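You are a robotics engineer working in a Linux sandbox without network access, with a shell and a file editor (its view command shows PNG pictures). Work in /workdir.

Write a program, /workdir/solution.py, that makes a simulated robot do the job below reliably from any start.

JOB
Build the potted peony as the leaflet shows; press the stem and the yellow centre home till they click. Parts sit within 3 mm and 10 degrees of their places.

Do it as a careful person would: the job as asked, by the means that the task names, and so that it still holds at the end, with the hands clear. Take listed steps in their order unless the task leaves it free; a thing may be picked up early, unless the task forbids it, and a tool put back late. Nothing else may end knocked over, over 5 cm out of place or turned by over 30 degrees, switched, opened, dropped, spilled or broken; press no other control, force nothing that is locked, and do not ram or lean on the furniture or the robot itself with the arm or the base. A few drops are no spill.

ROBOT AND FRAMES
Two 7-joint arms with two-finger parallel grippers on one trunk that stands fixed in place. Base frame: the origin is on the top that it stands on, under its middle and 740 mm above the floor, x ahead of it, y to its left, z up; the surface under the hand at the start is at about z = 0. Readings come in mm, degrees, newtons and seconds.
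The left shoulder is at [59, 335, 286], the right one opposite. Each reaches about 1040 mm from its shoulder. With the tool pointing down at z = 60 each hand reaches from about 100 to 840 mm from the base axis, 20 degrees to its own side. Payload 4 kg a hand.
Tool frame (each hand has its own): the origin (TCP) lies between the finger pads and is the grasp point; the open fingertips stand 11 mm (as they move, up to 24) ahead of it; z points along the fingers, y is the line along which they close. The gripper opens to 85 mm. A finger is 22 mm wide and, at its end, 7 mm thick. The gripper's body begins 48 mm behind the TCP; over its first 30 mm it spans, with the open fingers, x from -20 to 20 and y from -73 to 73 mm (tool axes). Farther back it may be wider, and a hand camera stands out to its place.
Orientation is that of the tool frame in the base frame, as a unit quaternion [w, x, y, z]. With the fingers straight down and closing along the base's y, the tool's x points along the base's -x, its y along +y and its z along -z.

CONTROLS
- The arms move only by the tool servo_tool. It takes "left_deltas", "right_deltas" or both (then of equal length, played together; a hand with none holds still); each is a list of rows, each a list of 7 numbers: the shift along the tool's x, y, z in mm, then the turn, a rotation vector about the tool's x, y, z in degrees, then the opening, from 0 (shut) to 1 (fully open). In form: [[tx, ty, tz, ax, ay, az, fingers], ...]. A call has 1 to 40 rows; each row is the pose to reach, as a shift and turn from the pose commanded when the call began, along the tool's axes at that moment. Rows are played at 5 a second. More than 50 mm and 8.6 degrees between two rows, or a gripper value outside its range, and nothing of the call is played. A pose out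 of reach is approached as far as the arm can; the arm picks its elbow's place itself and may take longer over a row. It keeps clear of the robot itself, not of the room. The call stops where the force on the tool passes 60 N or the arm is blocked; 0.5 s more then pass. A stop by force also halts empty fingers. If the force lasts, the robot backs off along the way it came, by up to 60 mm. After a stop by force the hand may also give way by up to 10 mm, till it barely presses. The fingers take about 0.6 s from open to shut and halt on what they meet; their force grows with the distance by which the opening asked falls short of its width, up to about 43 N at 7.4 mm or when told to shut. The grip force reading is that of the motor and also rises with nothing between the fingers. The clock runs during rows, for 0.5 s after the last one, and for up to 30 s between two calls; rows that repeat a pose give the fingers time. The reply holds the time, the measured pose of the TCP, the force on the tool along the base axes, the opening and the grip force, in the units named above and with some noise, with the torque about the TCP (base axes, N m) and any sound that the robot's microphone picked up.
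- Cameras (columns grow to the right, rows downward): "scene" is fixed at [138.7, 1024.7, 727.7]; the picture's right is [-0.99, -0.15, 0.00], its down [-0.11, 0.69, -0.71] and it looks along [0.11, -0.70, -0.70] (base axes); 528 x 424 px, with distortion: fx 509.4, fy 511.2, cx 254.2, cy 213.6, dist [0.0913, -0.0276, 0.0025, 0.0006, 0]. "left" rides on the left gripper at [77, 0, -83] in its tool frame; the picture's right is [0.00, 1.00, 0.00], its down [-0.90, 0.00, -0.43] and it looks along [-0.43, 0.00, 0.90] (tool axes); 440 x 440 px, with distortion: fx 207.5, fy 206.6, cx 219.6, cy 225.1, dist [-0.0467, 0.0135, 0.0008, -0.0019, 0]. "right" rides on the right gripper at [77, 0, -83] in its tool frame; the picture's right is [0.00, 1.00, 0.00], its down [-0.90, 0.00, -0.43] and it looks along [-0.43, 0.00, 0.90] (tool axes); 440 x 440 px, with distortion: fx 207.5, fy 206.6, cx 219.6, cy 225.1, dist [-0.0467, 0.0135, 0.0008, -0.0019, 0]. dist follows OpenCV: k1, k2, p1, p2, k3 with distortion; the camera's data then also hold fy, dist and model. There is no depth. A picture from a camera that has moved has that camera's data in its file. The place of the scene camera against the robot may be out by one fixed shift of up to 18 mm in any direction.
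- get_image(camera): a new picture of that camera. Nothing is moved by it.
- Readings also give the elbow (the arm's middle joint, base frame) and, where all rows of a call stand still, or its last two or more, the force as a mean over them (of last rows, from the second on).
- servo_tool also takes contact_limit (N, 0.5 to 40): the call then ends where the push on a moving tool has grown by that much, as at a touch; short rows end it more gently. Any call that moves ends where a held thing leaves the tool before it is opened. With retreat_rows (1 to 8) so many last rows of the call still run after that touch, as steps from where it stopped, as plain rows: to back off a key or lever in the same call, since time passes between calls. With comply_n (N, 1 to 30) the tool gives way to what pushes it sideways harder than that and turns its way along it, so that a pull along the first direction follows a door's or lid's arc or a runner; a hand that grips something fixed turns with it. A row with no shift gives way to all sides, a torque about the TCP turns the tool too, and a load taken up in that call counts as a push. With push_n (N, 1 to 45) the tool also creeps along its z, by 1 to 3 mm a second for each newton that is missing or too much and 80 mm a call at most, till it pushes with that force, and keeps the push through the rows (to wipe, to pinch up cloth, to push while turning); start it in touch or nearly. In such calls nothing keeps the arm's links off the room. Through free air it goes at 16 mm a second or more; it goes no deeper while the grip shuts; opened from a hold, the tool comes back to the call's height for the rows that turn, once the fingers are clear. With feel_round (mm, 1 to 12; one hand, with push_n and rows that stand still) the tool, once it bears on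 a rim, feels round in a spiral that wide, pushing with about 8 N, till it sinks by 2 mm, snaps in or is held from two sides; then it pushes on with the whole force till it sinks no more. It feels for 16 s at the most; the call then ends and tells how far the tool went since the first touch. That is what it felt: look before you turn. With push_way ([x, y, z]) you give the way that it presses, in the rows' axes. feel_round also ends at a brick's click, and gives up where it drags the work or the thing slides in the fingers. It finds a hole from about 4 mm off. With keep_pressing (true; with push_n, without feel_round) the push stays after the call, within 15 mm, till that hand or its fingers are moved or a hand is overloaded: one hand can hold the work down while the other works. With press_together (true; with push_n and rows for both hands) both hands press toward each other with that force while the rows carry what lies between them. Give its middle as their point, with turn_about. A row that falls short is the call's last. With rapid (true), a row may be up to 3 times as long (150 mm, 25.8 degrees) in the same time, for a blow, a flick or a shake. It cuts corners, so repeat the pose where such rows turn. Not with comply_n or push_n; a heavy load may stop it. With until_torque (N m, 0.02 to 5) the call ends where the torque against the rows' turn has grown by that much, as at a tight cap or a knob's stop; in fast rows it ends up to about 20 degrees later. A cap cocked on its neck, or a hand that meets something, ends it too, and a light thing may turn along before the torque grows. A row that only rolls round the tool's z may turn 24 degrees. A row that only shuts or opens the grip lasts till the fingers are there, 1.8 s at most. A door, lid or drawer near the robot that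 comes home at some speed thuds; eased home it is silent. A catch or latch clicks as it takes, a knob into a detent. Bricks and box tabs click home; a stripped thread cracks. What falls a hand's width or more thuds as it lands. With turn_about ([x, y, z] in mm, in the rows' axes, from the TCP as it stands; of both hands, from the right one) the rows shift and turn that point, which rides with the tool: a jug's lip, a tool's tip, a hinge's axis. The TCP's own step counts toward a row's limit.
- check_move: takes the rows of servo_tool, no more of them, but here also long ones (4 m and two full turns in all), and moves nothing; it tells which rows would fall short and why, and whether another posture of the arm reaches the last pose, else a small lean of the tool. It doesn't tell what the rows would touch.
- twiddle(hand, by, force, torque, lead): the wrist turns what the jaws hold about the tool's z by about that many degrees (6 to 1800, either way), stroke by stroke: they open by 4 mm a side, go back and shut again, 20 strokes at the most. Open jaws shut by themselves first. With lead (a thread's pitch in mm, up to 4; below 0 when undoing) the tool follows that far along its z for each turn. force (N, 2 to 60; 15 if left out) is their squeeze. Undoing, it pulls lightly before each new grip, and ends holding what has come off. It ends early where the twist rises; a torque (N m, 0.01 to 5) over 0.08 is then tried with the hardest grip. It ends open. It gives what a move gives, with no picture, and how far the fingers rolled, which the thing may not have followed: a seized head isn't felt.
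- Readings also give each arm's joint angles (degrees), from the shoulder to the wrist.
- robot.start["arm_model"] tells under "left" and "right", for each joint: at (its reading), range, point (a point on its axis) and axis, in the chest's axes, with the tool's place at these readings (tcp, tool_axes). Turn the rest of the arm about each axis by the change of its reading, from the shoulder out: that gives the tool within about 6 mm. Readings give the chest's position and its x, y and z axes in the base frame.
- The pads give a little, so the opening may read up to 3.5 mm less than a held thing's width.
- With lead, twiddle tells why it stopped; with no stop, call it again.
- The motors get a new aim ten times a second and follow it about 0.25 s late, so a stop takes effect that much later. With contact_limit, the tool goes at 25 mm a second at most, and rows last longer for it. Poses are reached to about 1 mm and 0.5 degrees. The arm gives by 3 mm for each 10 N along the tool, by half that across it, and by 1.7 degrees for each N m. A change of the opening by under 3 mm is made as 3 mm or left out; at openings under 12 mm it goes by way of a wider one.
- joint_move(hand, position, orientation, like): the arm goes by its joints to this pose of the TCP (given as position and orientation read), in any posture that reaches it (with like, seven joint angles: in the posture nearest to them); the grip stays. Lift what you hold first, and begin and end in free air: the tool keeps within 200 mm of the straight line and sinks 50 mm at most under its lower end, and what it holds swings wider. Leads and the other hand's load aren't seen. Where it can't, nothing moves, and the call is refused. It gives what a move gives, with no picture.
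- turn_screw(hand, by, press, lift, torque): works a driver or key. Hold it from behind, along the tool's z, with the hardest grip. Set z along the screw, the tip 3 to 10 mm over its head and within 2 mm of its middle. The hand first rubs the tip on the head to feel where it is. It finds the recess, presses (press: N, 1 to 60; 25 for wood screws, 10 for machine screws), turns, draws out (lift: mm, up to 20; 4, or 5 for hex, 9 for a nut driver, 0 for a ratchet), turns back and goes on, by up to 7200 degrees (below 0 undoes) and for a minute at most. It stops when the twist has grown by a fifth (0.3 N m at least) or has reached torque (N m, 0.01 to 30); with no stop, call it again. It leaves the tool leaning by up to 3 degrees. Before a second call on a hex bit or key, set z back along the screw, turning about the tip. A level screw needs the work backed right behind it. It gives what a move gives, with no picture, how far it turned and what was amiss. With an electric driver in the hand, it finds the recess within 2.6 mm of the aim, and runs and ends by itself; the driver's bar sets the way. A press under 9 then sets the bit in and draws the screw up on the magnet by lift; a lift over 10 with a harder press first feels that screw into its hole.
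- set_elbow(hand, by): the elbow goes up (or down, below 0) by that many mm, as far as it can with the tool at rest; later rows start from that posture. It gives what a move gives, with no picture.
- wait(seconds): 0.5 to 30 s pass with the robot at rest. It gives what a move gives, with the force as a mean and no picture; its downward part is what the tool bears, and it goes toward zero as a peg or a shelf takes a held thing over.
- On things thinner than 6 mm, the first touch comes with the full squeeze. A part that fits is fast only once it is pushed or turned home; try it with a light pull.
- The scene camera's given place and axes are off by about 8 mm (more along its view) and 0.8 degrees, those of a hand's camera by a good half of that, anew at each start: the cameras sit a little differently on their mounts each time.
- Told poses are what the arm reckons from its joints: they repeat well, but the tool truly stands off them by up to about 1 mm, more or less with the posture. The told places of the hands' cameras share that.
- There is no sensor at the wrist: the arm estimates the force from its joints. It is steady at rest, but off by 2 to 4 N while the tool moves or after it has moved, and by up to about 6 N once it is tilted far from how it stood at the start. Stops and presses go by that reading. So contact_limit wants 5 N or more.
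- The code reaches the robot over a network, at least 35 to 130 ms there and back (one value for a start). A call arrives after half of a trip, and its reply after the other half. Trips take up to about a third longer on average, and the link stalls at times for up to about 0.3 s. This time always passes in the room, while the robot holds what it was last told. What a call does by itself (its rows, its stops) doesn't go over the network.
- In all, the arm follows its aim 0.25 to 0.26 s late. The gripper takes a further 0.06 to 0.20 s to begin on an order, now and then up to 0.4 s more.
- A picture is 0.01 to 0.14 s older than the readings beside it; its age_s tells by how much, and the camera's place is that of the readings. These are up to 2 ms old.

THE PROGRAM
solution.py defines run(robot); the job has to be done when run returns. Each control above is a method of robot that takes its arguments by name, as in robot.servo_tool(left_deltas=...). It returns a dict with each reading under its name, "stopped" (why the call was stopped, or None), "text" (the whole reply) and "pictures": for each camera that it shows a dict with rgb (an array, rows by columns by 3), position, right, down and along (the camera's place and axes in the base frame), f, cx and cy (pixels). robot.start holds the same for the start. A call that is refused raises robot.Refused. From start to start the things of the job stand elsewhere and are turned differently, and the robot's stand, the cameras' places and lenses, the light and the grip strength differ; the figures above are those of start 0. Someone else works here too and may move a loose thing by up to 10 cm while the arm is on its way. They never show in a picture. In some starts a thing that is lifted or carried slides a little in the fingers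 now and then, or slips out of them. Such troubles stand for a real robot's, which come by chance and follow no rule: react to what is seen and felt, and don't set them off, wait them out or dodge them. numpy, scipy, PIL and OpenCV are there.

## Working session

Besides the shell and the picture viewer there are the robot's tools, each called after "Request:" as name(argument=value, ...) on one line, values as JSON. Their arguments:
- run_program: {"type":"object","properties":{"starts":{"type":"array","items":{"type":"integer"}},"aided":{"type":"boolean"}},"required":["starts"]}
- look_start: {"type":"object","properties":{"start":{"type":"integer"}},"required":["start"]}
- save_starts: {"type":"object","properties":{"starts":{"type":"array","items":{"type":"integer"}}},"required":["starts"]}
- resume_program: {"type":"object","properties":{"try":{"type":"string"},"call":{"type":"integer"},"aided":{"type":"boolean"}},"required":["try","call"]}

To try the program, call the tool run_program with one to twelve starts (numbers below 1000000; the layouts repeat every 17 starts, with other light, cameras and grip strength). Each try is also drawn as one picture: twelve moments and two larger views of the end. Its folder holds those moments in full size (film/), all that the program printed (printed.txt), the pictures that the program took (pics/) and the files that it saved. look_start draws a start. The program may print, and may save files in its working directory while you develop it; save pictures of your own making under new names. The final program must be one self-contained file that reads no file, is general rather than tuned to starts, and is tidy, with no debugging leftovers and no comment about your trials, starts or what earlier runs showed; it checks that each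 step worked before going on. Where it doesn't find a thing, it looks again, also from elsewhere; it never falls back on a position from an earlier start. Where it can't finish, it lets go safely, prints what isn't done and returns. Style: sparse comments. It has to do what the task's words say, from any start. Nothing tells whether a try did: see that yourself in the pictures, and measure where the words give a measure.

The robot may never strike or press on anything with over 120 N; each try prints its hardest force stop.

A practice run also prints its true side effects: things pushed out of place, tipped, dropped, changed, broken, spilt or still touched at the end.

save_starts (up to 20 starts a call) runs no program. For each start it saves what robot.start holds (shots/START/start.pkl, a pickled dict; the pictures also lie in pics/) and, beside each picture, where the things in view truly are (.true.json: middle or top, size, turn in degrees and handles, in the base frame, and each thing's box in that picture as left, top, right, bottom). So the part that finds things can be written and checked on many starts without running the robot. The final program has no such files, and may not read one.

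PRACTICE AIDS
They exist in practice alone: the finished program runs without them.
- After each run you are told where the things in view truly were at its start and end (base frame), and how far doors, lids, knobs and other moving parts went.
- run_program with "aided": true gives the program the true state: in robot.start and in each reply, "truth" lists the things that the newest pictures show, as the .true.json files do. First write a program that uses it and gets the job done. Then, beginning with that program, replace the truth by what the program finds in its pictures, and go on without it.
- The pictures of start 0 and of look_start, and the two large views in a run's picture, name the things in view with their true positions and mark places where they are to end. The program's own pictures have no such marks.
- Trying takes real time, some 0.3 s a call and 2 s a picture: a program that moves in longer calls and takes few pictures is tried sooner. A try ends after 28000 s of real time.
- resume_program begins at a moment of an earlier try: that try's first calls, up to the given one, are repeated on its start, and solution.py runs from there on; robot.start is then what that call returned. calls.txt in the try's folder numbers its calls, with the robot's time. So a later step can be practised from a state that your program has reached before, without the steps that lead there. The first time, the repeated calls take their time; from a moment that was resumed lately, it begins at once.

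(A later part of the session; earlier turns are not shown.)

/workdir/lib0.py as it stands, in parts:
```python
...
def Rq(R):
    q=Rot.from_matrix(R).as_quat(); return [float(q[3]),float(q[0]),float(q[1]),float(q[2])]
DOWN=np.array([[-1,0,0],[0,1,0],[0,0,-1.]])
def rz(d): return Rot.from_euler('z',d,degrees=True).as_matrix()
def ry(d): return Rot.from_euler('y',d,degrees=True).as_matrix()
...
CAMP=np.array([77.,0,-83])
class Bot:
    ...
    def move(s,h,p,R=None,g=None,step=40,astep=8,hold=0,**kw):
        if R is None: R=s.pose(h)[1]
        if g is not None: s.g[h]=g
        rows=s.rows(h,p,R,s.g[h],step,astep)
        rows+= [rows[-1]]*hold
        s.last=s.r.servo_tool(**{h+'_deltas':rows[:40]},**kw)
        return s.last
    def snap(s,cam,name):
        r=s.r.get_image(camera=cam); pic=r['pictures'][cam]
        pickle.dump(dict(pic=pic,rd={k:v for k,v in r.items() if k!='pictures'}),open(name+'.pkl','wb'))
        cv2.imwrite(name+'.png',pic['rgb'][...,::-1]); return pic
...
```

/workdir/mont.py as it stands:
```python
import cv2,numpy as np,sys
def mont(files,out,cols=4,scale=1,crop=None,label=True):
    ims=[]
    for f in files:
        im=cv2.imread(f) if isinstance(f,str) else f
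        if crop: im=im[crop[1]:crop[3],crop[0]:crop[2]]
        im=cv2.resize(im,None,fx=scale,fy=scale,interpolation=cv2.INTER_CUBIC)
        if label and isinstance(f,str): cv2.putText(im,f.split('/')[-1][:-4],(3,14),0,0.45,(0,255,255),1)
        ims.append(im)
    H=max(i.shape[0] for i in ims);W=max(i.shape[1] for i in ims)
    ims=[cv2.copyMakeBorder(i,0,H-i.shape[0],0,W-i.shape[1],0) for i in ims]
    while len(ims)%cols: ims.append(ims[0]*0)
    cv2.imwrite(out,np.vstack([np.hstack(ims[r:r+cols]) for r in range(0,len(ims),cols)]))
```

View /workdir/v/a.png

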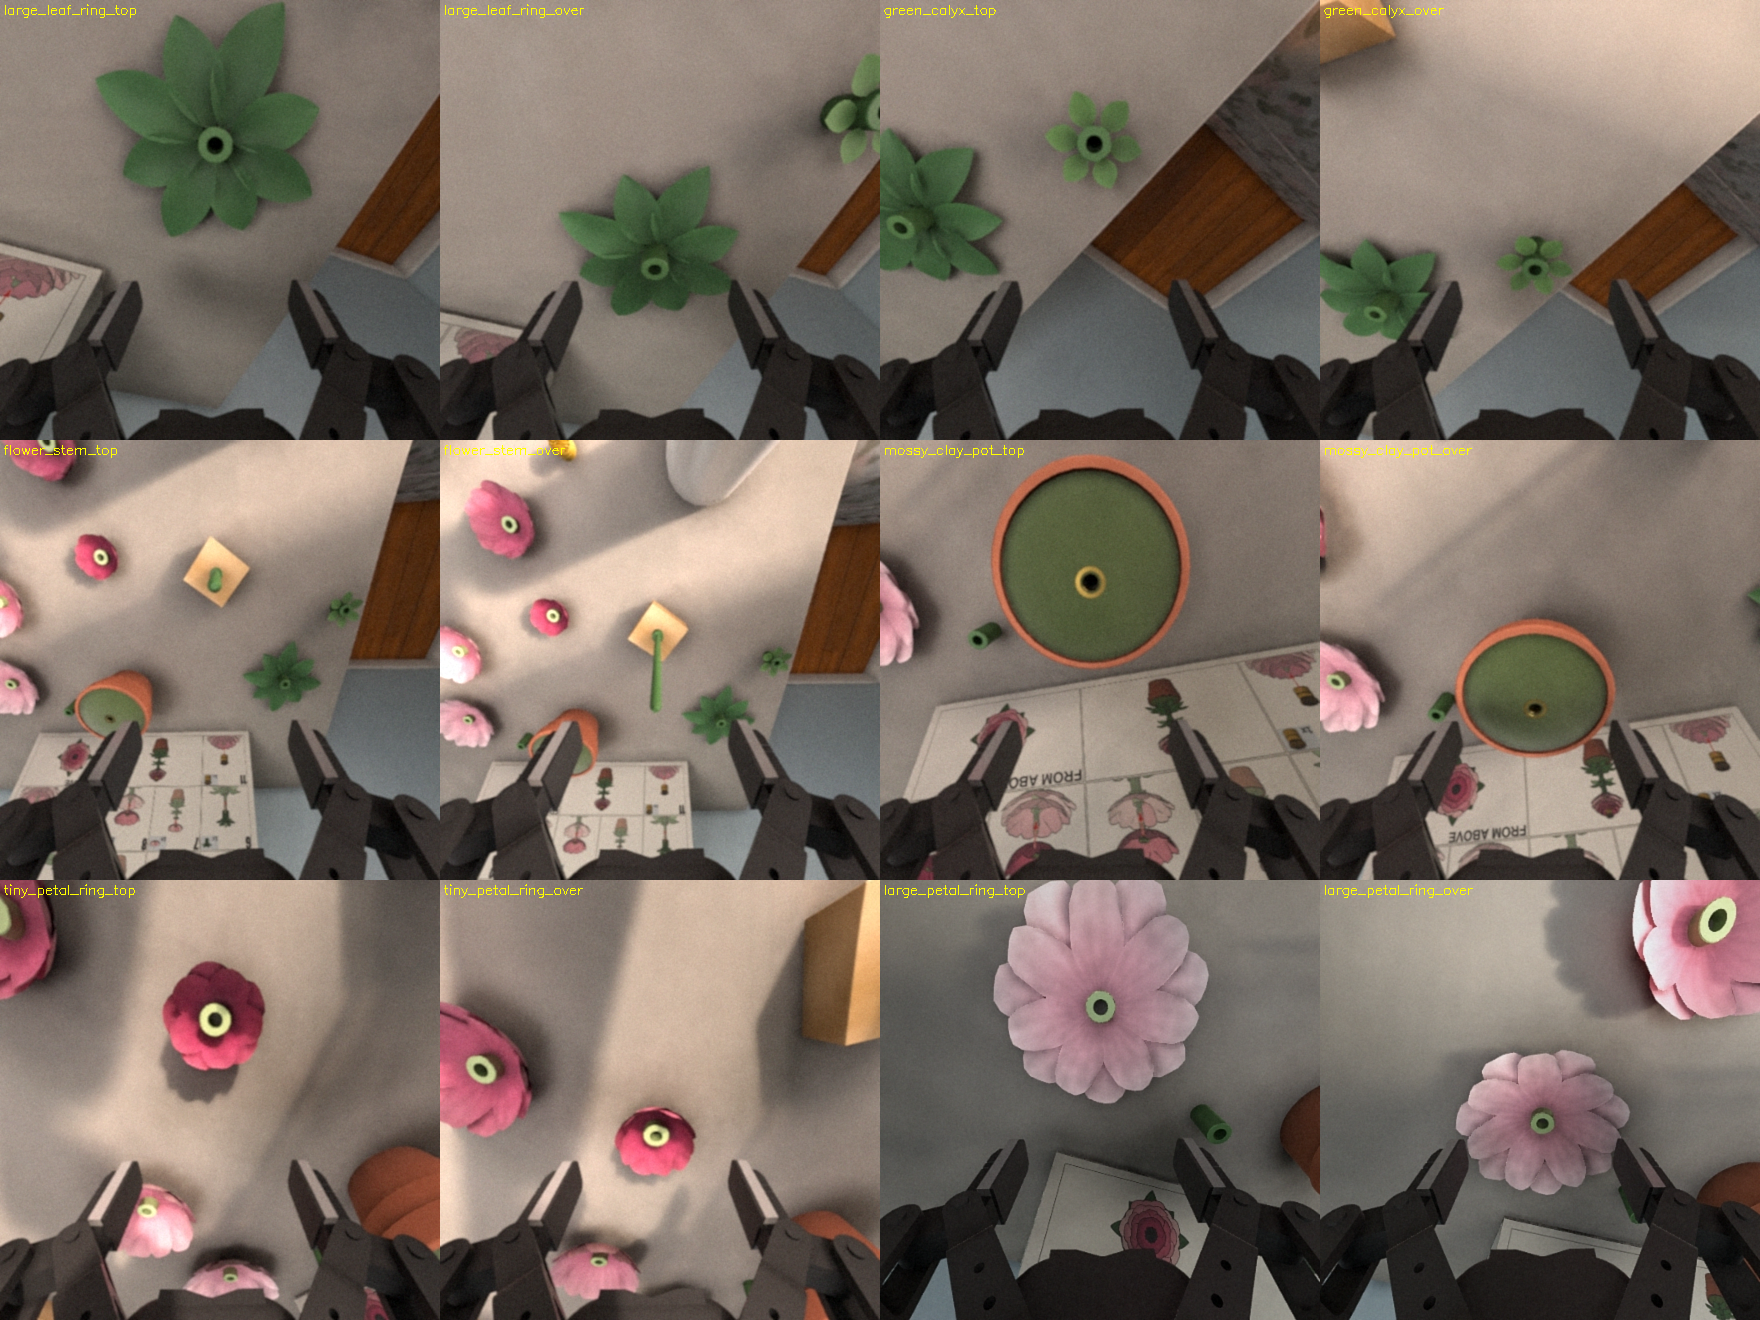

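```bash
cd /workdir; cat > kin.py <<'E'
class Kin:
    def __init__(s,m,chest):
        s.at=np.radians(m['at']); s.lim=np.array(m['range'],float)
        s.pt=np.array(m['point'],float)+chest; s.ax=np.array(m['axis'],float); s.ax/=np.linalg.norm(s.ax,axis=1)[:,None]
        s.tcp=np.array(m['tcp'],float)+chest; s.R=np.array(m['tool_axes'],float).T
        s.K=[np.array([[0,-a[2],a[1]],[a[2],0,-a[0]],[-a[1],a[0],0]]) for a in s.ax]
    def fk(s,q):
        R=np.eye(3);t=np.zeros(3);P=[];A=[]
        for i,d in enumerate(np.radians(q)-s.at):
            P.append(R@s.pt[i]+t);A.append(R@s.ax[i])
            Ri=np.eye(3)+np.sin(d)*s.K[i]+(1-np.cos(d))*s.K[i]@s.K[i]
            t=t+R@(s.pt[i]-Ri@s.pt[i]);R=R@Ri
        return R@s.tcp+t,R@s.R,np.array(P),np.array(A)
    def ik(s,p,R,q0,it=60):
        q=np.array(q0,float)
        for k in range(it):
            pp,RR,P,A=s.fk(q)
            e=np.r_[(p-pp)/300,Rot.from_matrix(R@RR.T).as_rotvec()]
            J=np.vstack([np.cross(A,pp-P).T/300,A.T])
            Ji=J.T@np.linalg.inv(J@J.T+1e-3*np.eye(6))
            pull=np.zeros(7); pull[2]=-np.radians(q[2])*0.3
            dq=Ji@e+(np.eye(7)-Ji@J)@pull*(k<it-15)
            dq*=min(1,0.4/max(1e-9,np.abs(dq).max()))
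            q=np.clip(q+np.degrees(dq),s.lim[:,0],s.lim[:,1])
        pp,RR,_,_=s.fk(q)
        return q,np.linalg.norm(pp-p)+300*np.linalg.norm(Rot.from_matrix(R@RR.T).as_rotvec())
def tool(heading,tilt=0): return rz(heading)@ry(-tilt)@DOWN
E
cat > t.py <<'E'
exec(open('lib0.py').read());exec(open('kin.py').read())
st=pickle.load(open('shots/0/start.pkl','rb'))
K=Kin(st['arm_model']['left'],np.array(st['chest position']))
print(K.fk([21.0, 29.3, 41.6, 117.1, -28.2, 43.9, -162.2])[:2])
np.set_printoptions(precision=0,suppress=True)
for r in [80,120,160,200,250,300,400,550]:
  for z in [20,270]:
    s=''
    for tilt,h in [(0,-90),(30,-180),(30,-135),(30,-90),(30,-50)]:
        q,e=K.ik(np.array([60+r,330,z]),tool(h,tilt),[0,30,0,100,0,50,-180-h])
        s+=(' %-36s'%q if e<2 else ' %-36s'%'-')
    print(r,z,s)
E
python3 t.py
```

```text
(array([431.1721427 , 387.3530057 , 111.86760398]), array([[-0.9388985 , -0.34419019, -0.0016611 ],
       [-0.34418257,  0.93889551, -0.00369153],
       [ 0.00283017, -0.00289427, -0.99999182]]))
80 20  -                                    -                                    -                                    -                                    -                                   
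80 270  [ -1. -33.  -0. 134.  -0.  79. -89.] [ -0.  -4.  -0. 126.   0.  88.   0.] [-30.  -7.   0. 128.  -7.  87. -12.] [-63. -13.   0. 133. -13.  87. -23.] [-89. -23.   6. 139. -15.  90. -32.]
120 20  -                                    [ -0.  41.  -0. 139.   0.  30.  -0.] [-26.  41.  -1. 143. -22.  26.   3.] -                                    -                                   
120 270  [ -1. -26.  -0. 131.  -0.  74. -89.] [ -0.   1.  -0. 121.   0.  88.   0.] [-26.  -2.  -0. 124.  -9.  86. -16.] [-53. -10.   0. 131. -18.  84. -32.] [-76. -23.   3. 138. -22.  85. -45.]
160 20  -                                    [ -0.  42.  -0. 132.   0.  36.   0.] [-23.  41.  -0. 136. -21.  32.  -2.] -                                    -                                   
160 270  [ -1. -19.  -0. 128.   0.  71. -89.] [ -0.   7.  -0. 115.   0.  88.   0.] [-22.   3.  -0. 119. -11.  86. -19.] [-44.  -6.   0. 128. -21.  81. -38.] [-62. -21.   1. 137. -28.  77. -58.]
200 20  -                                    [ -0.  43.  -0. 125.   0.  43.   0.] [-20.  42.  -0. 129. -20.  38.  -6.] [-39.  41.  -1. 143. -58.  27.   7.] -                                   
200 270  [ -0. -13.  -0. 124.   0.  68. -90.] [ -0.  12.  -0. 109.   0.  89.   0.] [-20.   8.  -0. 113. -12.  86. -21.] [-38.  -2.   0. 124. -24.  78. -43.] [-50. -17.   0. 135. -31.  70. -67.]
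250 20  [ -0.  32.  -0. 143.   0.   5. -90.] [ -0.  45.   0. 115.   0.  50.   0.] [-17.  44.  -0. 121. -19.  44. -11.] [-32.  41.  -1. 136. -54.  31.  -5.] -                                   
250 270  [ -0.  -5.  -0. 119.   0.  66. -90.] [ -0.  18.  -0. 101.   0.  92.   0.] [-17.  14.  -0. 106. -14.  87. -24.] [-32.   4.  -0. 118. -26.  76. -48.] [-39. -11.   0. 132. -34.  63. -74.]
300 20  [ -0.  34.  -0. 134.   0.  12. -90.] [ -0.  48.   0. 105.   0.  57.   0.] [-15.  46.  -0. 111. -19.  51. -14.] [-28.  42.  -0. 128. -49.  35. -16.] -                                   
300 270  [ -0.   2.  -0. 112.   0.  66. -90.] [-0. 24.  0. 91.  0. 95.  0.]        [-15.  20.  -0.  97. -14.  89. -26.] [-28.   9.  -0. 112. -27.  75. -52.] [-31.  -5.  -0. 127. -36.  58. -80.]
400 20  [ -0.  39.  -0. 116.   0.  26. -90.] [-0. 56.  0. 83.  0. 71.  0.]        [-12.  53.  -0.  91. -18.  63. -21.] [-21.  46.  -0. 110. -42.  44. -32.] [-50.  50. -39. 129. -15.  -1. -91.]
400 270  [ -0.  15.  -0.  96.   0.  69. -90.] [ -0.  37.   0.  69.   0. 104.   0.] [-12.  32.  -0.  77. -16.  96. -31.] [-21.  21.  -0.  96. -29.  77. -59.] [-22.   8.  -0. 114. -36.  54. -88.]
550 20  [ -0.  51.   0.  84.  -0.  45. -90.] [ -0.  76.   0.  33.   0. 101.   0.] [-10.  69.  -0.  50. -17.  87. -31.] [-16.  57.  -0.  79. -34.  58. -52.] [-16.  49.  -2. 103. -62.  30. -60.]
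550 270  [ -0.  35.   0.  65.   0.  80. -90.] -                                    -                                    [-16.  39.  -0.  64. -29.  86. -70.] [-15.  25.  -0.  89. -33.  57. -99.]
```

```bash
cd /workdir; cat >> kin.py <<'E'
HAND=np.array([[0,48,0,13],[0,-48,0,13],[0,55,-25,16],[0,-55,-25,16],[0,55,-63,22],[0,-55,-63,22],[0,20,-63,24],[0,-20,-63,24],
 [0,0,-100,45],[0,0,-140,45],[0,0,-190,48],[0,0,-250,48],[0,0,-310,50],[83,0,-96,22],[55,0,-120,22],[55,25,-155,25],[55,-25,-155,25]],float)
def clearance(p,R,things,skip=()):
    c=HAND[:,:3]@R.T+p; best=1e9
    for t in things:
        if t['name'] in skip: continue
        x,y,_=t['centre']; top=t['foot_top_z'][1]; rad=max(t['size'][:2])/2
        if 'leaflet' in t['name']:
            d=((x-96+c[:,2]*0.5)-c[:,0])*0.89; d=np.maximum(d,np.abs(c[:,1]-y)-210); d=np.maximum(d,c[:,2]-top)
        else:
            d=np.hypot(np.maximum(np.hypot(c[:,0]-x,c[:,1]-y)-rad,0),np.maximum(c[:,2]-top,0))
        best=min(best,(d-HAND[:,3]).min())
    return best
E
cat > e3.py <<'E'
def run(robot):
    b=Bot(robot); st=robot.start
    things=st['truth']; T={t['name']:t for t in things}
    K=Kin(st['arm_model']['left'],np.array(st['chest position']))
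    h='left'
    b.last=robot.joint_move(hand='right',position=[300,-400,350],orientation=Rq(tool(-90)),like=[-10,0,0,100,0,80,90])
    def go(p,R,q):
        up=np.array([p[0],p[1],300.])
        qq,e=K.ik(up,R,q)
        b.last=robot.joint_move(hand=h,position=list(map(float,up)),orientation=Rq(R),like=list(map(float,qq)))
        b.move(h,p,R,hold=1); b.move(h,p,R)
    for name,zc in [('tiny petal ring',19),('yellow flower centre',19),('green calyx',19),('small petal ring',19),('medium petal ring',19),('large petal ring',19),('small leaf ring',19),('large leaf ring',19),('green stem sleeve',19),('flower stem',45),('mossy clay pot',85)]:
        if name not in T: continue
        c=np.array(T[name]['centre'],float); c[2]=zc
        az=np.degrees(np.arctan2(c[1]-330,c[0]-60)); best=None
        for rel in range(-310,-40,15):
            R=tool(az+rel,52.6); v=R@np.array([-0.429,0,0.9033]); p=c-v*(140 if 'large' in name or 'stem' == name[-4:] else 105)-R@CAMP
            cl=clearance(p,R,things,[name])
            if cl<3: continue
            q,e=K.ik(p,R,[-az,30,0,100,0,50,-180-rel])
            if e>2: continue
            m=np.minimum(q-K.lim[:,0],K.lim[:,1]-q).min()
            sc=min(cl,25)+min(m,20)
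            if best is None or sc>best[0]: best=(sc,p,R,q,rel)
        if best is None: print('none',name); continue
        _,p,R,q,rel=best
        try: go(p,R,q)
        except robot.Refused as e: print(name,e); continue
        b.snap(h,name.replace(' ','_')+'_side')
        print(name,rel,p.round(),b.last['left_position'],q.round(),b.last['left_joint angles'],b.last['stopped'])
        b.move(h,[p[0],p[1],300],R)
    b.last=robot.joint_move(hand=h,position=[380,150,330],orientation=Rq(tool(180)),like=[30,0,0,100,0,80,-30])
    R=tool(90,64.6); cam=np.array([400,-100,420.])
    b.last=robot.joint_move(hand='right',position=list(cam-R@CAMP),orientation=Rq(R))
    b.snap('right','hand_side')
    b.move(h,[380,150,330],tool(180),g=0.2,hold=3); b.snap('right','hand_side2')
    b.move(h,[380,150,330],tool(90),g=0.2,hold=3); b.snap('right','hand_side3')
E
cat lib0.py kin.py e3.py > solution.py
```

```text
(no output)
```

Request:
run_program(starts=[9], aided=true)

```text
start 9: the program ran to its end; ended at 108 s after 55 calls; force stops 0; side effects: none; picture: runs/005_start9/film.png
truly, at the start (base frame, mm): mossy clay pot middle [397.0, 246.0, 41.0], turned 46.0 degrees; large leaf ring middle [440.0, 536.0, 11.0], turned -169.0 degrees; green stem sleeve middle [391.0, -7.0, 15.0], turned -95.0 degrees; small leaf ring middle [230.0, -65.0, 11.0], turned 110.0 degrees; green calyx middle [229.0, 481.0, 15.0], turned -37.0 degrees; large petal ring middle [463.0, 81.0, 13.0], turned -84.0 degrees; medium petal ring middle [168.0, 90.0, 14.0], turned -127.0 degrees; small petal ring middle [114.0, 508.0, 14.0], turned -112.0 degrees; tiny petal ring middle [257.0, 315.0, 12.0], turned -74.0 degrees; flower stem middle [358.0, 397.0,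 104.0], turned -99.0 degrees; yellow flower centre middle [257.0, 203.0, 13.0], turned 39.0 degrees; teal succulent middle [350.0, -197.0, 25.0], turned -16.0 degrees; red berry cluster middle [428.0, -197.0, 26.0], turned 58.0 degrees; teal succulent middle [272.0, -197.0, 25.0], turned -90.0 degrees; peony leaflet middle [644.0, 270.0, 133.0], turned -90.0 degrees; drilled board middle [350.0, -235.0, 9.0], turned -90.0 degrees
truly, at the end (base frame, mm): mossy clay pot middle [397.0, 246.0, 41.0], turned 46.0 degrees; large leaf ring middle [440.0, 536.0, 11.0], turned -169.0 degrees; green stem sleeve middle [391.0, -7.0, 15.0], turned -95.0 degrees; small leaf ring middle [230.0, -65.0, 11.0], turned 110.0 degrees; green calyx middle [229.0, 481.0, 15.0], turned -37.0 degrees; large petal ring middle [463.0, 81.0, 13.0], turned -84.0 degrees; medium petal ring middle [168.0, 90.0, 14.0], turned -127.0 degrees; small petal ring middle [114.0, 508.0, 14.0], turned -112.0 degrees; tiny petal ring middle [257.0, 315.0, 12.0], turned -74.0 degrees; flower stem middle [358.0, 397.0, 104.0], turned -99.0 degrees; yellow flower centre middle [257.0, 203.0, 13.0], turned 39.0 degrees; peony leaflet middle [644.0, 270.0, 133.0], turned -90.0 degrees; drilled block middle [358.0, 397.0, 17.0], turned -99.0 degrees
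tiny petal ring -100 [255. 305.  52.] [255.3, 305.1, 51.5] [-40.  50.  -0. 128. -35.  54.  -1.] [-41.5, 50.6, -2.2, 127.8, -33.6, 53.0, -2.6] None
yellow flower centre -235 [257. 213.  52.] [257.6, 213.2, 52.0] [ 60.  52.   0. 112.  24.  67.   8.] [59.6, 52.4, -0.9, 112.1, 24.4, 66.9, 7.0] None
green calyx -175 [222. 474.  52.] [221.9, 474.3, 52.0] [-44.  54.  -0. 103.  -2.  75.  -1.] [-45.3, 54.5, -0.6, 103.1, -1.7, 75.0, -1.1] None
small petal ring -220 [106. 503.  52.] [107.0, 503.3, 51.2] [-51.  52.   0. 116.  16.  64.   4.] [-50.4, 51.9, 0.7, 115.7, 15.0, 64.6, 4.7] None
medium petal ring it found no way there; nothing moved
large petal ring -310 [440.  73.  59.] [440.3, 73.8, 58.8] [ 68.  50.   2. 122.  89.  50.  10.] [68.4, 49.7, 3.1, 122.3, 88.7, 50.0, 10.3] None
small leaf ring -295 [240. -65.  52.] [240.0, -65.0, 112.7] [100.  52.   0. 117.  74.  55.  14.] [99.9, 42.7, 0.6, 117.2, 68.4, 57.6, 23.9] None
large leaf ring -295 [441. 512.  59.] [441.5, 512.2, 58.8] [  9.  51.   0. 115.  68.  57.  16.] [11.7, 50.7, 4.0, 115.3, 66.2, 54.1, 17.9] None
green stem sleeve -265 [397.   1.  52.] [398.0, 0.4, 51.8] [71. 60.  0. 85. 45. 75. 31.] [70.4, 59.9, -0.7, 84.7, 45.8, 75.0, 30.9] None
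flower stem it found no way there; nothing moved
mossy clay pot -280 [401. 255. 118.] [400.9, 255.9, 117.9] [ 51.  41.   0. 119.  52.  63.  20.] [51.2, 41.3, 0.4, 118.8, 52.2, 63.1, 20.1] None
```

```bash
cd /workdir; python3 -c "
from mont import *
import glob
d='runs/005_start9/'
fs=[f for f in sorted(glob.glob(d+'*_side.png')) if 'hand' not in f]
ims=[cv2.rotate(cv2.imread(f),cv2.ROTATE_180)[130:290,110:330] for f in fs]
print(fs)
mont(ims,'v/a.png',3,2.6)
mont([cv2.rotate(cv2.imread(d+n+'.png'),cv2.ROTATE_180) for n in ['hand_side','hand_side2','hand_side3']],'v/b.png',3,1.3)
"
```

```text
['runs/005_start9/green_calyx_side.png', 'runs/005_start9/green_stem_sleeve_side.png', 'runs/005_start9/large_leaf_ring_side.png', 'runs/005_start9/large_petal_ring_side.png', 'runs/005_start9/mossy_clay_pot_side.png', 'runs/005_start9/small_leaf_ring_side.png', 'runs/005_start9/small_petal_ring_side.png', 'runs/005_start9/tiny_petal_ring_side.png', 'runs/005_start9/yellow_flower_centre_side.png']
```

View /workdir/v/a.png

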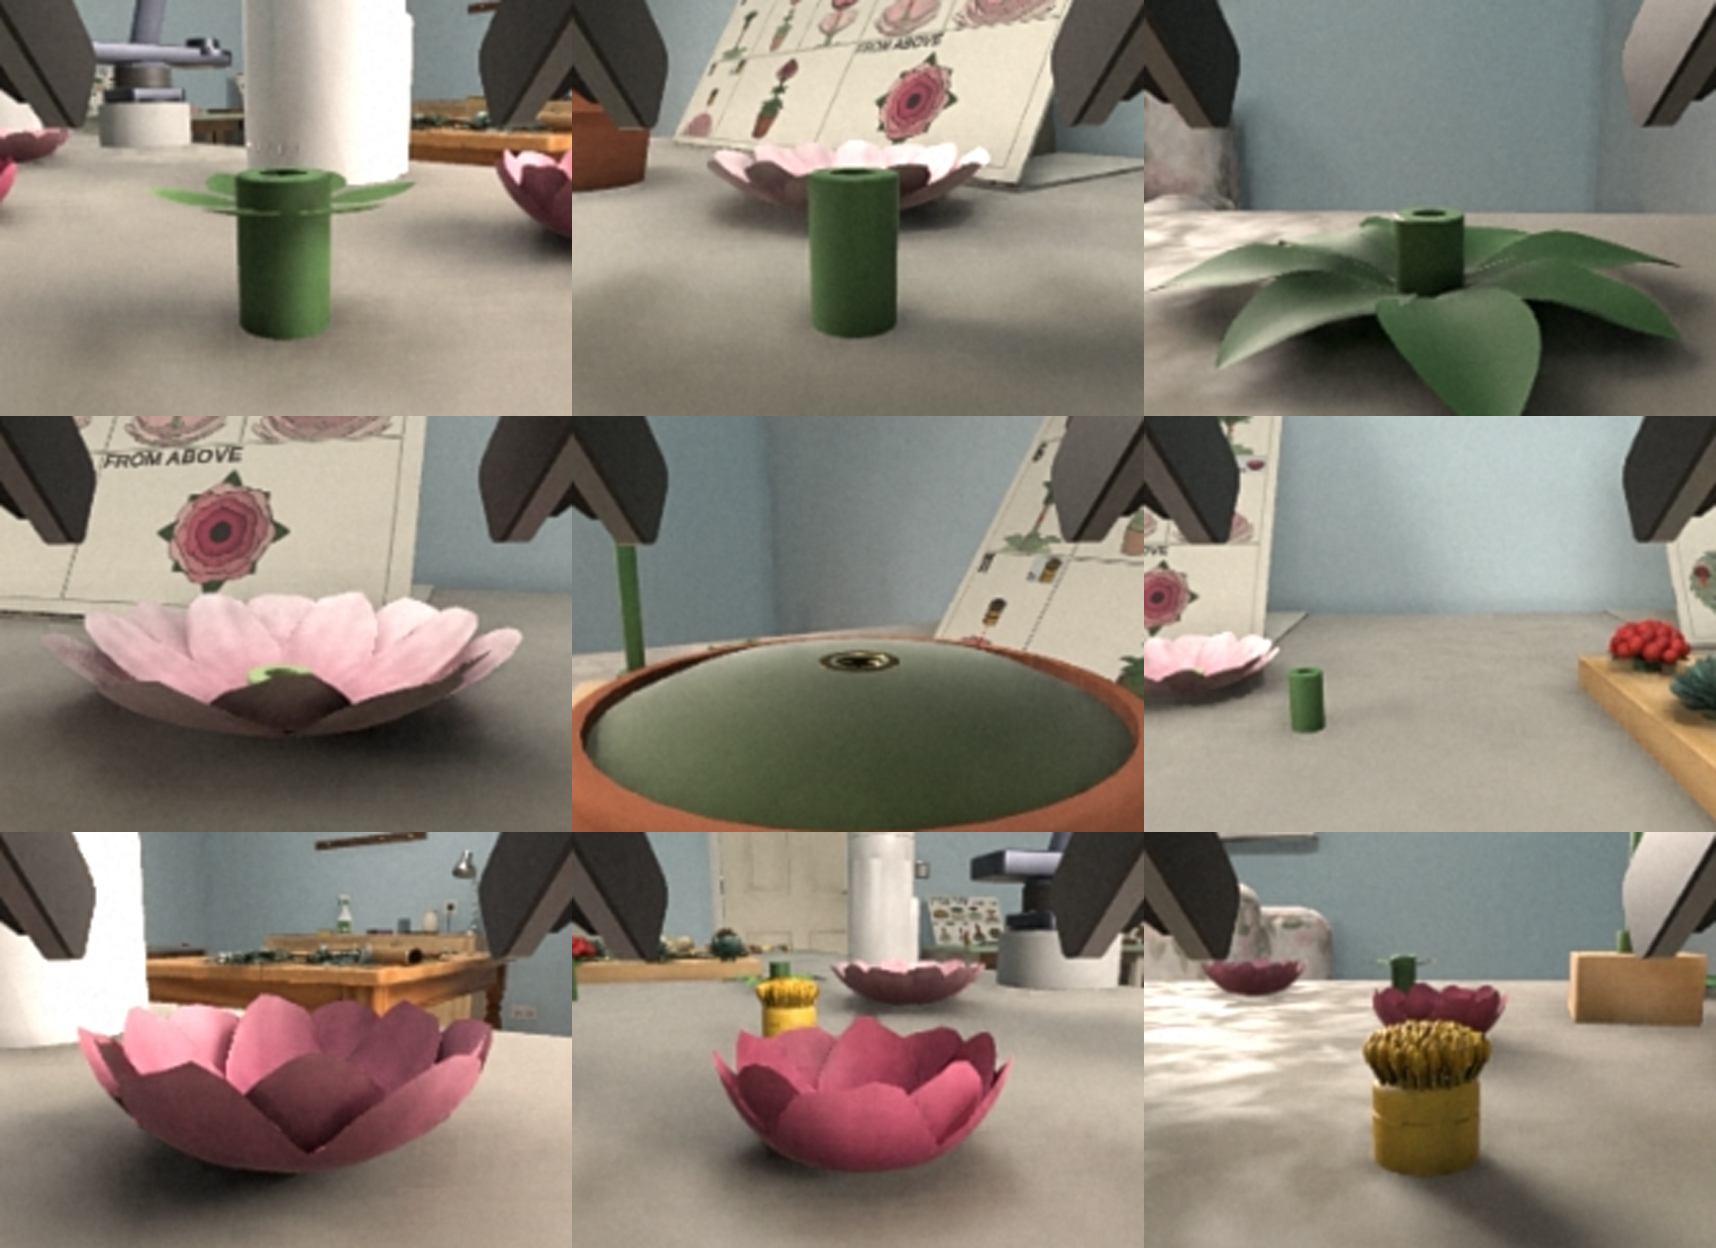

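View /workdir/v/b.png

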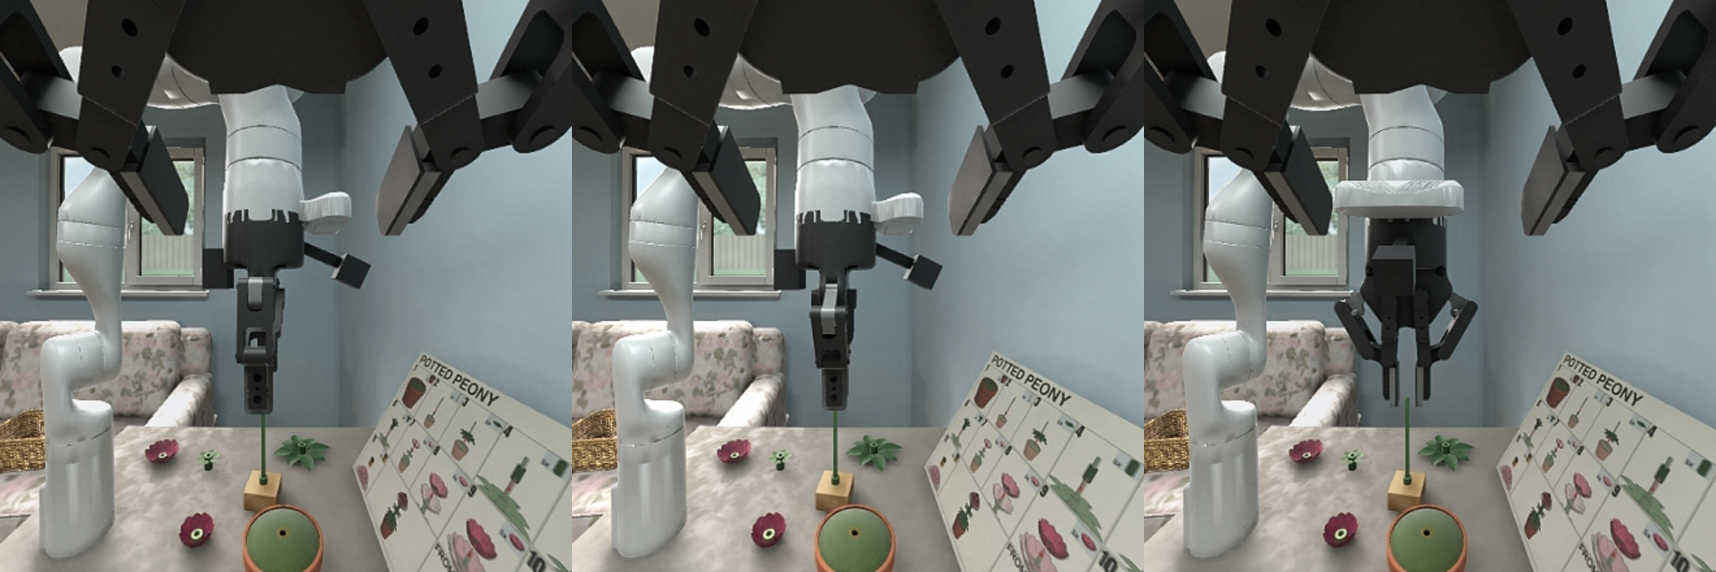

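```bash
cd /workdir; cat > lib1.py <<'E'
import numpy as np, cv2, json, pickle
from scipy.spatial.transform import Rotation as Rot
np.set_printoptions(precision=1,suppress=True,linewidth=200)
def qR(q): return Rot.from_quat([q[1],q[2],q[3],q[0]]).as_matrix()
def Rq(R):
    q=Rot.from_matrix(R).as_quat(); return [float(q[3]),float(q[0]),float(q[1]),float(q[2])]
DOWN=np.array([[-1,0,0],[0,1,0],[0,0,-1.]])
def rz(d): return Rot.from_euler('z',d,degrees=True).as_matrix()
def ry(d): return Rot.from_euler('y',d,degrees=True).as_matrix()
CAMP=np.array([77.,0,-83]); CAMV=np.array([-0.429,0,0.9033])
def wrap(a,mid=0): return (a-mid+180)%360-180+mid
class Arm:
    def __init__(s,robot,h,shared):
        s.r=robot; s.h=h; s.sh=shared; s.g=1.
        s.K=Kin(robot.start['arm_model'][h],np.array(robot.start['chest position']))
        s.base=s.K.pt[0][:2]
    def rd(s,k): return np.array(s.sh['last'][s.h+'_'+k],float)
    @property
    def p(s): return s.rd('position')
    @property
    def R(s): return qR(s.rd('orientation'))
    def play(s,poses,**kw):
        while poses:
            p0,R0=s.p,s.R
            rows=[[*map(float,R0.T@(p-p0)),*map(float,Rot.from_matrix(R0.T@R).as_rotvec(degrees=True)),float(s.g)] for p,R in poses[:20]]
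            s.sh['last']=r=s.r.servo_tool(**{s.h+'_deltas':rows},**kw); poses=poses[20:]
            if r['stopped']: break
        return r
    def move(s,p,R=None,g=None,step=40,hold=0,**kw):
        p0,R0=s.p,s.R; p=np.array(p,float)
        if R is None: R=R0
        if g is not None: s.g=g
        a=Rot.from_matrix(R0.T@R).as_rotvec()
        n=int(max(1,np.ceil(np.linalg.norm(p-p0)/step),np.ceil(np.degrees(np.linalg.norm(a))/8)))
        poses=[(p0+(p-p0)*k/n,R0@Rot.from_rotvec(a*k/n).as_matrix()) for k in range(1,n+1)]
        return s.play(poses+[poses[-1]]*hold,**kw)
    def exact(s,p,R,**kw):
        s.move(p,R,**kw)
        for i in range(3):
            if np.linalg.norm(s.p-p)<0.25: break
            s.move(p,R)
    def grip(s,mm):
        s.g=mm/85; s.sh['last']=r=s.r.servo_tool(**{s.h+'_deltas':[[0,0,0,0,0,0,float(s.g)]]*2}); return r
    def cyl(s,p,R):
        d=p[:2]-s.base; az=np.degrees(np.arctan2(d[1],d[0]))
        head=np.degrees(np.arctan2(-R[0,1],R[1,1])); tilt=np.degrees(np.arctan2(-R[2,0],-R[2,2]))
        return np.array([np.hypot(*d),az,p[2],wrap(head-az,-180),tilt])
    def uncyl(s,c):
        return np.r_[s.base+c[0]*np.array([np.cos(np.radians(c[1])),np.sin(np.radians(c[1]))]),c[2]],tool(c[1]+c[3],c[4])
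    def swing(s,p,R,g=None):
        if g is not None: s.g=g
        a,b=s.cyl(s.p,s.R),s.cyl(np.array(p,float),R); d=b-a
        n=int(np.ceil(max(1,np.linalg.norm([d[0],np.radians(d[1])*max(a[0],b[0]),d[2]])/44,np.hypot(d[1]+d[3],d[4])/8)))
        return s.play([s.uncyl(a+d*k/n) for k in range(1,n+1)])
    def over(s,p,R,z=300,g=None):
        if s.p[2]<z-5: s.move([*s.p[:2],z])
        s.swing([p[0],p[1],max(z,p[2])],R,g)
    def plan(s,f,things,skip,pref=None):
        """f(heading)->(p,R)"""
        best=None; c=f(0)[0]; az=np.degrees(np.arctan2(c[1]-s.base[1],c[0]-s.base[0]))
        for rel in range(-310,-40,10):
            p,R=f(az+rel); cl=clearance(p,R,things,skip)
            if cl<3: continue
            q,e=s.K.ik(p,R,[-az,30,0,100,0,50,-180-rel],30)
            if e>2: continue
            m=np.minimum(q-s.K.lim[:,0],s.K.lim[:,1]-q).min()
            sc=min(cl,40)+min(m,20)-(0 if pref is None else abs(wrap(az+rel-pref))/20)
            if best is None or sc>best[0]: best=(sc,az+rel)
        return None if best is None else best[1]
    def snap(s,name):
        r=s.r.get_image(camera=s.h); pic=r['pictures'][s.h]; s.sh['last']=r
        pickle.dump(dict(pic=pic,rd={k:v for k,v in r.items() if k!='pictures'}),open(name+'.pkl','wb'))
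        cv2.imwrite(name+'.png',pic['rgb'][...,::-1])
        for t in r.get('truth',[]): s.sh['T'][t['name']]=t
        return pic
    def say(s,tag):
        r=s.sh['last']; extra=[l for l in r['text'].split('\n') if not l.startswith(('left','right','chest','t:','truth'))]
        print(f"{tag}: p",s.p,'F',s.rd('wrist_force'),'op',s.rd('opening'),'gf',s.rd('gripper_force'),'q',s.rd('joint angles').round().astype(int),r['stopped'] or '',extra or '')
def setup(robot):
    sh={'last':robot.start,'T':{t['name']:t for t in robot.start.get('truth',[])}}
    return Arm(robot,'left',sh),Arm(robot,'right',sh),sh['T']
E
cat > e4.py <<'E'
def run(robot):
    L,Rr,T=setup(robot)
    C=lambda n: np.array(T[n]['centre'],float)
    Rr.swing([300,-300,350],tool(-90))
    L.grip(0)
    for n in ['large petal ring','medium petal ring','small leaf ring']:
        c=C(n); az=L.cyl(c,DOWN)[1]; R=tool(az-120)
        L.over(c,R); L.exact([c[0],c[1],65],R); L.say(n+' above')
        L.move([c[0],c[1],20],R,step=3,contact_limit=6); L.say(n+' touch')
    p=np.array([330,60,50.]); L.over(p,R); L.exact(p,R); L.move([330,60,10],R,step=3,contact_limit=6); L.say('table')
    L.move([330,60,100],R,g=0.4)
    s=C('flower stem'); pot=C('mossy clay pot')
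    R=tool(-120)
    L.over(s,R); L.exact([s[0],s[1],240],R); L.snap('stem_above'); L.exact([s[0],s[1],175],R); L.say('at stem')
    L.grip(0); L.say('gripped'); L.snap('stem_grip')
    L.move([s[0],s[1],275],R,step=15); L.say('lifted'); L.snap('stem_lifted')
    L.exact([pot[0],pot[1],262],R,step=25); L.snap('stem_over'); print(T['flower stem'])
    cam=np.array([pot[0],pot[1]-170,130.]); R2=tool(90,50)
    Rr.swing([*(cam-R2@CAMP)[:2],300],R2); Rr.move(cam-R2@CAMP,R2); Rr.say('right'); Rr.snap('stem_over_side')
    L.move([pot[0],pot[1],200],R,step=3,contact_limit=8); L.say('insert'); Rr.snap('stem_in_side'); print(T['flower stem'])
    for i in range(8):
        r=L.play([(L.p+[0,0,-2],L.R)]); L.say('push')
        if 'click' in r['text'].lower(): break
    Rr.snap('stem_in_side2'); print(T['flower stem'])
    L.grip(30); L.say('open'); L.move([pot[0],pot[1],300],R); L.snap('stem_done');Rr.snap('stem_in_side3'); print(T['flower stem'])
E
cat lib1.py kin.py e4.py > solution.py
```

```text
(no output)
```

Request:
run_program(starts=[9], aided=true)

```text
start 9: the program crashed; ended at 59 s after 37 calls; force stops 0; side effects: none; picture: runs/006_start9/film.png
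truly, at the start (base frame, mm): mossy clay pot middle [397.0, 246.0, 41.0], turned 46.0 degrees; large leaf ring middle [440.0, 536.0, 11.0], turned -169.0 degrees; green stem sleeve middle [391.0, -7.0, 15.0], turned -95.0 degrees; small leaf ring middle [230.0, -65.0, 11.0], turned 110.0 degrees; green calyx middle [229.0, 481.0, 15.0], turned -37.0 degrees; large petal ring middle [463.0, 81.0, 13.0], turned -84.0 degrees; medium petal ring middle [168.0, 90.0, 14.0], turned -127.0 degrees; small petal ring middle [114.0, 508.0, 14.0], turned -112.0 degrees; tiny petal ring middle [257.0, 315.0, 12.0], turned -74.0 degrees; flower stem middle [358.0, 397.0, 104.0], turned -99.0 degrees; yellow flower centre middle [257.0, 203.0, 13.0], turned 39.0 degrees; teal succulent middle [350.0, -197.0, 25.0], turned -16.0 degrees; red berry cluster middle [428.0, -197.0, 26.0], turned 58.0 degrees; teal succulent middle [272.0, -197.0, 25.0], turned -90.0 degrees; peony leaflet middle [644.0, 270.0, 133.0], turned -90.0 degrees; drilled board middle [350.0, -235.0, 9.0], turned -90.0 degrees
truly, at the end (base frame, mm): mossy clay pot middle [397.0, 246.0, 41.0], turned 46.0 degrees; large leaf ring middle [440.0, 536.0, 11.0], turned -169.0 degrees; green stem sleeve middle [391.0, -7.0, 15.0], turned -95.0 degrees; small leaf ring middle [230.0, -65.0, 11.0], turned 110.0 degrees; green calyx middle [229.0, 481.0, 15.0], turned -37.0 degrees; large petal ring middle [464.0, 81.0, 13.0], turned -84.0 degrees; medium petal ring middle [168.0, 90.0, 14.0], turned -127.0 degrees; small petal ring middle [114.0, 508.0, 14.0], turned -112.0 degrees; tiny petal ring middle [257.0, 315.0, 12.0], turned -74.0 degrees; flower stem middle [358.0, 397.0, 104.0], turned -99.0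 degrees; yellow flower centre middle [257.0, 203.0, 13.0], turned 39.0 degrees; drilled block middle [358.0, 397.0, 17.0], turned -99.0 degrees; pine cone middle [272.0, -273.0, 30.0], turned -53.0 degrees; cream rose middle [350.0, -273.0, 26.0], turned 21.0 degrees; teal succulent middle [272.0, -197.0, 25.0], turned -90.0 degrees; teal succulent middle [350.0, -197.0, 25.0], turned -16.0 degrees
ve: p [168.3  90.1  64.6] F [ 1.7  1.9 -0.6] op 0.0 gf 32.6 q [  31   31  -45  138   50   28 -113]  
medium petal ring touch: p [167.7  90.   34.1] F [ 0.8  2.8 -0.7] op 0.0 gf 32.7 q [  39   35  -35  139   61   22 -123] stopped in row 12 (left hand): the force on the tool changed by as much as was asked; the commanded pose now lies on the row's line, as far along as the tool got ["stopped in row 12 (left hand): the force on the tool changed by as much as was asked; the commanded pose now lies on the row's line, as far along as the tool got"]
small leaf ring above: p [229.9 -65.6  64.8] F [ 1.1  3.6 -1.7] op 0.0 gf 32.6 q [  36   47  -49  107   47   49 -102]  
small leaf ring touch: p [229.6 -65.6  45.9] F [0.8 0.9 0. ] op 0.0 gf 32.8 q [  37   48  -47  108   49   47 -103] stopped in row 8 (left hand): the force on the tool changed by as much as was asked; the commanded pose now lies on the row's line, as far along as the tool got ["stopped in row 8 (left hand): the force on the tool changed by as much as was asked; the commanded pose now lies on the row's line, as far along as the tool got"]
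table: p [329.9  59.9  23.8] F [-0.1  1.4  0. ] op 0.0 gf 32.4 q [ 15  47 -44 118  54  38 -89] stopped in row 12 (left hand): the force on the tool changed by as much as was asked; the commanded pose now lies on the row's line, as far along as the tool got ["stopped in row 12 (left hand): the force on the tool changed by as much as was asked; the commanded pose now lies on the row's line, as far along as the tool got"]
Traceback (most recent call last):
  File "solution.py", line 135, in run
    L.over(s,R); L.exact([s[0],s[1],240],R); L.snap('stem_above'); L.exact([s[0],s[1],175],R); L.say('at stem')
                                                                   ~~~~~~~^^^^^^^^^^^^^^^^^^^
  File "solution.py", line 38, in exact
    s.move(p,R,**kw)
    ~~~~~~^^^^^^^^^^
  File "solution.py", line 30, in move
    p0,R0=s.p,s.R; p=np.array(p,float)
          ^^^
  File "solution.py", line 19, in p
    def p(s): return s.rd('position')
                     ~~~~^^^^^^^^^^^^
  File "solution.py", line 17, in rd
    def rd(s,k): return np.array(s.sh['last'][s.h+'_'+k],float)
                                 ~~~~~~~~~~~~^^^^^^^^^^^
KeyError: 'left_position'
```

```bash
cd /workdir; head -3 runs/006_start9/printed.txt | cut -c1-150; python3 -c "
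import pickle
d=pickle.load(open('runs/006_start9/stem_above.pkl','rb'));print({k:str(v)[:200] for k,v in d['rd'].items()}); print({k:v for k,v in d['pic'].items() if k!='rgb'})"
sed -i "s/pic=r\['pictures'\]\[s.h\]; s.sh\['last'\]=r/pic=r['pictures'][s.h]/; s/rd={k:v for k,v in r.items() if k!='pictures'})/rd={k:v for k,v in s.sh['last'].items() if k!='pictures'},truth=r.get('truth'))/; s/r\['stopped'\] or '',extra or ''/[e[:170] for e in extra] or ''/" lib1.py
python3 - <<'E'
s=open('e4.py').read()
a=s.index("    L.grip(0)\n"); b=s.index("    s=C('flower stem')")
s=s[:a]+"    L.grip(35)\n"+s[b:]
open('e4.py','w').write(s)
E
cat lib1.py kin.py e4.py > solution.py
```

```text
large petal ring above: p [462.6  80.8  65.2] F [0.  1.4 0. ] op 0.0 gf 32.4 q [   2   52  -51   98   48   55 -100]  
large petal ring touch: p [462.4  80.   33.9] F [0.1 2.7 2.6] op 0.0 gf 32.8 q [   3   54  -48   99   51   52 -102] stopped in row 13 (left hand): the
medium petal ring above: p [168.3  90.1  64.6] F [ 1.7  1.9 -0.6] op 0.0 gf 32.6 q [  31   31  -45  138   50   28 -113]  
{'stopped': 'None', 'text': 'taken', 'taken': '', 'truth': "[{'name': 'mossy clay pot', 'centre': [397.0, 246.0, 41.0], 'size': [110.0, 110.0, 82.0], 'yaw': 46.0, 'tilt': 0, 'foot_top_z': [0.0, 82.0]}, {'name': 'large leaf ring', 'centre': [440.0, 536.0, 11.0]"}
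{'position': array([395.3, 463.2, 322.7]), 'right': array([ 0.8676, -0.4972,  0.0056]), 'down': array([-0.4516, -0.7831,  0.4275]), 'along': array([-0.2083, -0.3735, -0.904 ]), 'f': 207.5, 'cx': 219.6, 'cy': 225.1, 'fy': 206.6, 'dist': array([-0.0467,  0.0135,  0.0008, -0.0019,  0.    ]), 'model': 'radial', 'age_s': 0.039}
```

Request:
run_program(starts=[9], aided=true)

```text
start 9: the program ran to its end; ended at 44 s after 40 calls; force stops 0; side effects: none; picture: runs/007_start9/film.png
truly, at the start (base frame, mm): mossy clay pot middle [397.0, 246.0, 41.0], turned 46.0 degrees; large leaf ring middle [440.0, 536.0, 11.0], turned -169.0 degrees; green stem sleeve middle [391.0, -7.0, 15.0], turned -95.0 degrees; small leaf ring middle [230.0, -65.0, 11.0], turned 110.0 degrees; green calyx middle [229.0, 481.0, 15.0], turned -37.0 degrees; large petal ring middle [463.0, 81.0, 13.0], turned -84.0 degrees; medium petal ring middle [168.0, 90.0, 14.0], turned -127.0 degrees; small petal ring middle [114.0, 508.0, 14.0], turned -112.0 degrees; tiny petal ring middle [257.0, 315.0, 12.0], turned -74.0 degrees; flower stem middle [358.0, 397.0, 104.0], turned -99.0 degrees; yellow flower centre middle [257.0, 203.0, 13.0], turned 39.0 degrees; teal succulent middle [350.0, -197.0, 25.0], turned -16.0 degrees; red berry cluster middle [428.0, -197.0, 26.0], turned 58.0 degrees; teal succulent middle [272.0, -197.0, 25.0], turned -90.0 degrees; peony leaflet middle [644.0, 270.0, 133.0], turned -90.0 degrees; drilled board middle [350.0, -235.0, 9.0], turned -90.0 degrees
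truly, at the end (base frame, mm): mossy clay pot middle [396.0, 246.0, 41.0], turned 46.0 degrees; large leaf ring middle [440.0, 536.0, 11.0], turned -169.0 degrees; green stem sleeve middle [391.0, -7.0, 15.0], turned -95.0 degrees; small leaf ring middle [230.0, -65.0, 11.0], turned 110.0 degrees; green calyx middle [229.0, 481.0, 15.0], turned -37.0 degrees; large petal ring middle [463.0, 81.0, 13.0], turned -84.0 degrees; medium petal ring middle [168.0, 90.0, 14.0], turned -127.0 degrees; small petal ring middle [114.0, 508.0, 14.0], turned -112.0 degrees; tiny petal ring middle [257.0, 315.0, 12.0], turned -74.0 degrees; flower stem middle [396.0, 246.0, 152.0], turned -96.0 degrees; yellow flower centre middle [257.0, 203.0, 13.0], turned 39.0 degrees; drilled block middle [358.0, 397.0, 17.0], turned -99.0 degrees; peony leaflet middle [644.0, 270.0, 133.0], turned -90.0 degrees; teal succulent middle [350.0, -197.0, 25.0], turned -16.0 degrees; teal succulent middle [272.0, -197.0, 25.0], turned -90.0 degrees; drilled board middle [350.0, -235.0, 9.0], turned -90.0 degrees
at stem: p [358.4 396.6 174.7] F [ 0.8  1.7 -0.6] op 34.8 gf 0.0 q [-56  18 -53 121  18  49 -68] 
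gripped: p [358.2 396.6 174.6] F [ 0.8  1.8 -0.8] op 8.1 gf 41.0 q [-56  18 -53 121  18  49 -68] 
lifted: p [357.4 396.9 275.9] F [ 1.   1.8 -1.5] op 8.1 gf 40.9 q [-67   6 -58 109   5  68 -53] 
{'name': 'flower stem', 'centre': [398.0, 247.0, 190.0], 'size': [16.0, 16.0, 195.0], 'yaw': -96.0, 'tilt': 0, 'foot_top_z': [92.0, 288.0]}
right: p [397.8 188.7 135.2] F [ 1.9  0.  -0.6] op 85.2 gf 0.0 q [  53   42   19  108 -102   48  -45] 
insert: p [396.8 246.2 225.2] F [-0.4  0.9  0. ] op 8.1 gf 40.7 q [-31  20 -58 109  19  61 -94] ["stopped in row 14 (left hand): the force on the tool changed by as much as was asked; the commanded pose now lies on the row's line, as far along as the tool got"]
{'name': 'flower stem', 'centre': [397.0, 246.0, 153.0], 'size': [16.0, 16.0, 195.0], 'yaw': -96.0, 'tilt': 0, 'foot_top_z': [55.0, 251.0]}
push: p [396.9 246.  225.1] F [-0.9  1.   4.4] op 8.1 gf 40.7 q [-31  20 -58 109  19  61 -94] 
push: p [397.3 245.8 225. ] F [-0.6  1.7  9.7] op 8.1 gf 41.4 q [-31  20 -58 109  19  62 -95] 
push: p [397.7 245.3 224.8] F [-2.7  2.4 14.9] op 8.1 gf 40.9 q [-31  20 -58 109  19  62 -95] 
push: p [397.7 245.4 224.8] F [-3.1  2.2 19.4] op 8.1 gf 40.6 q [-31  20 -58 109  19  62 -95] 
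push: p [397.  245.6 223.7] F [-6.   3.5 23.2] op 8.1 gf 41.0 q [-31  20 -58 109  19  61 -95] ['heard: snap']
push: p [397.3 245.5 223.8] F [-7.7  3.8 27.5] op 8.1 gf 40.4 q [-30  20 -58 109  19  61 -95] 
push: p [397.  245.5 223.7] F [-6.5  2.9 32.3] op 8.1 gf 40.5 q [-30  20 -58 109  19  61 -95] 
push: p [397.1 245.5 223.7] F [-8.5  2.3 37.5] op 8.1 gf 40.4 q [-30  20 -57 109  19  61 -95] 
{'name': 'flower stem', 'centre': [397.0, 246.0, 152.0], 'size': [16.0, 16.0, 195.0], 'yaw': -96.0, 'tilt': 0, 'foot_top_z': [54.0, 250.0]}
open: p [396.5 245.6 223.8] F [-0.6  2.4  0.4] op 29.6 gf 0.0 q [-30  20 -57 109  19  61 -94] 
{'name': 'flower stem', 'centre': [396.0, 246.0, 152.0], 'size': [16.0, 16.0, 195.0], 'yaw': -96.0, 'tilt': 0, 'foot_top_z': [54.0, 250.0]}
```

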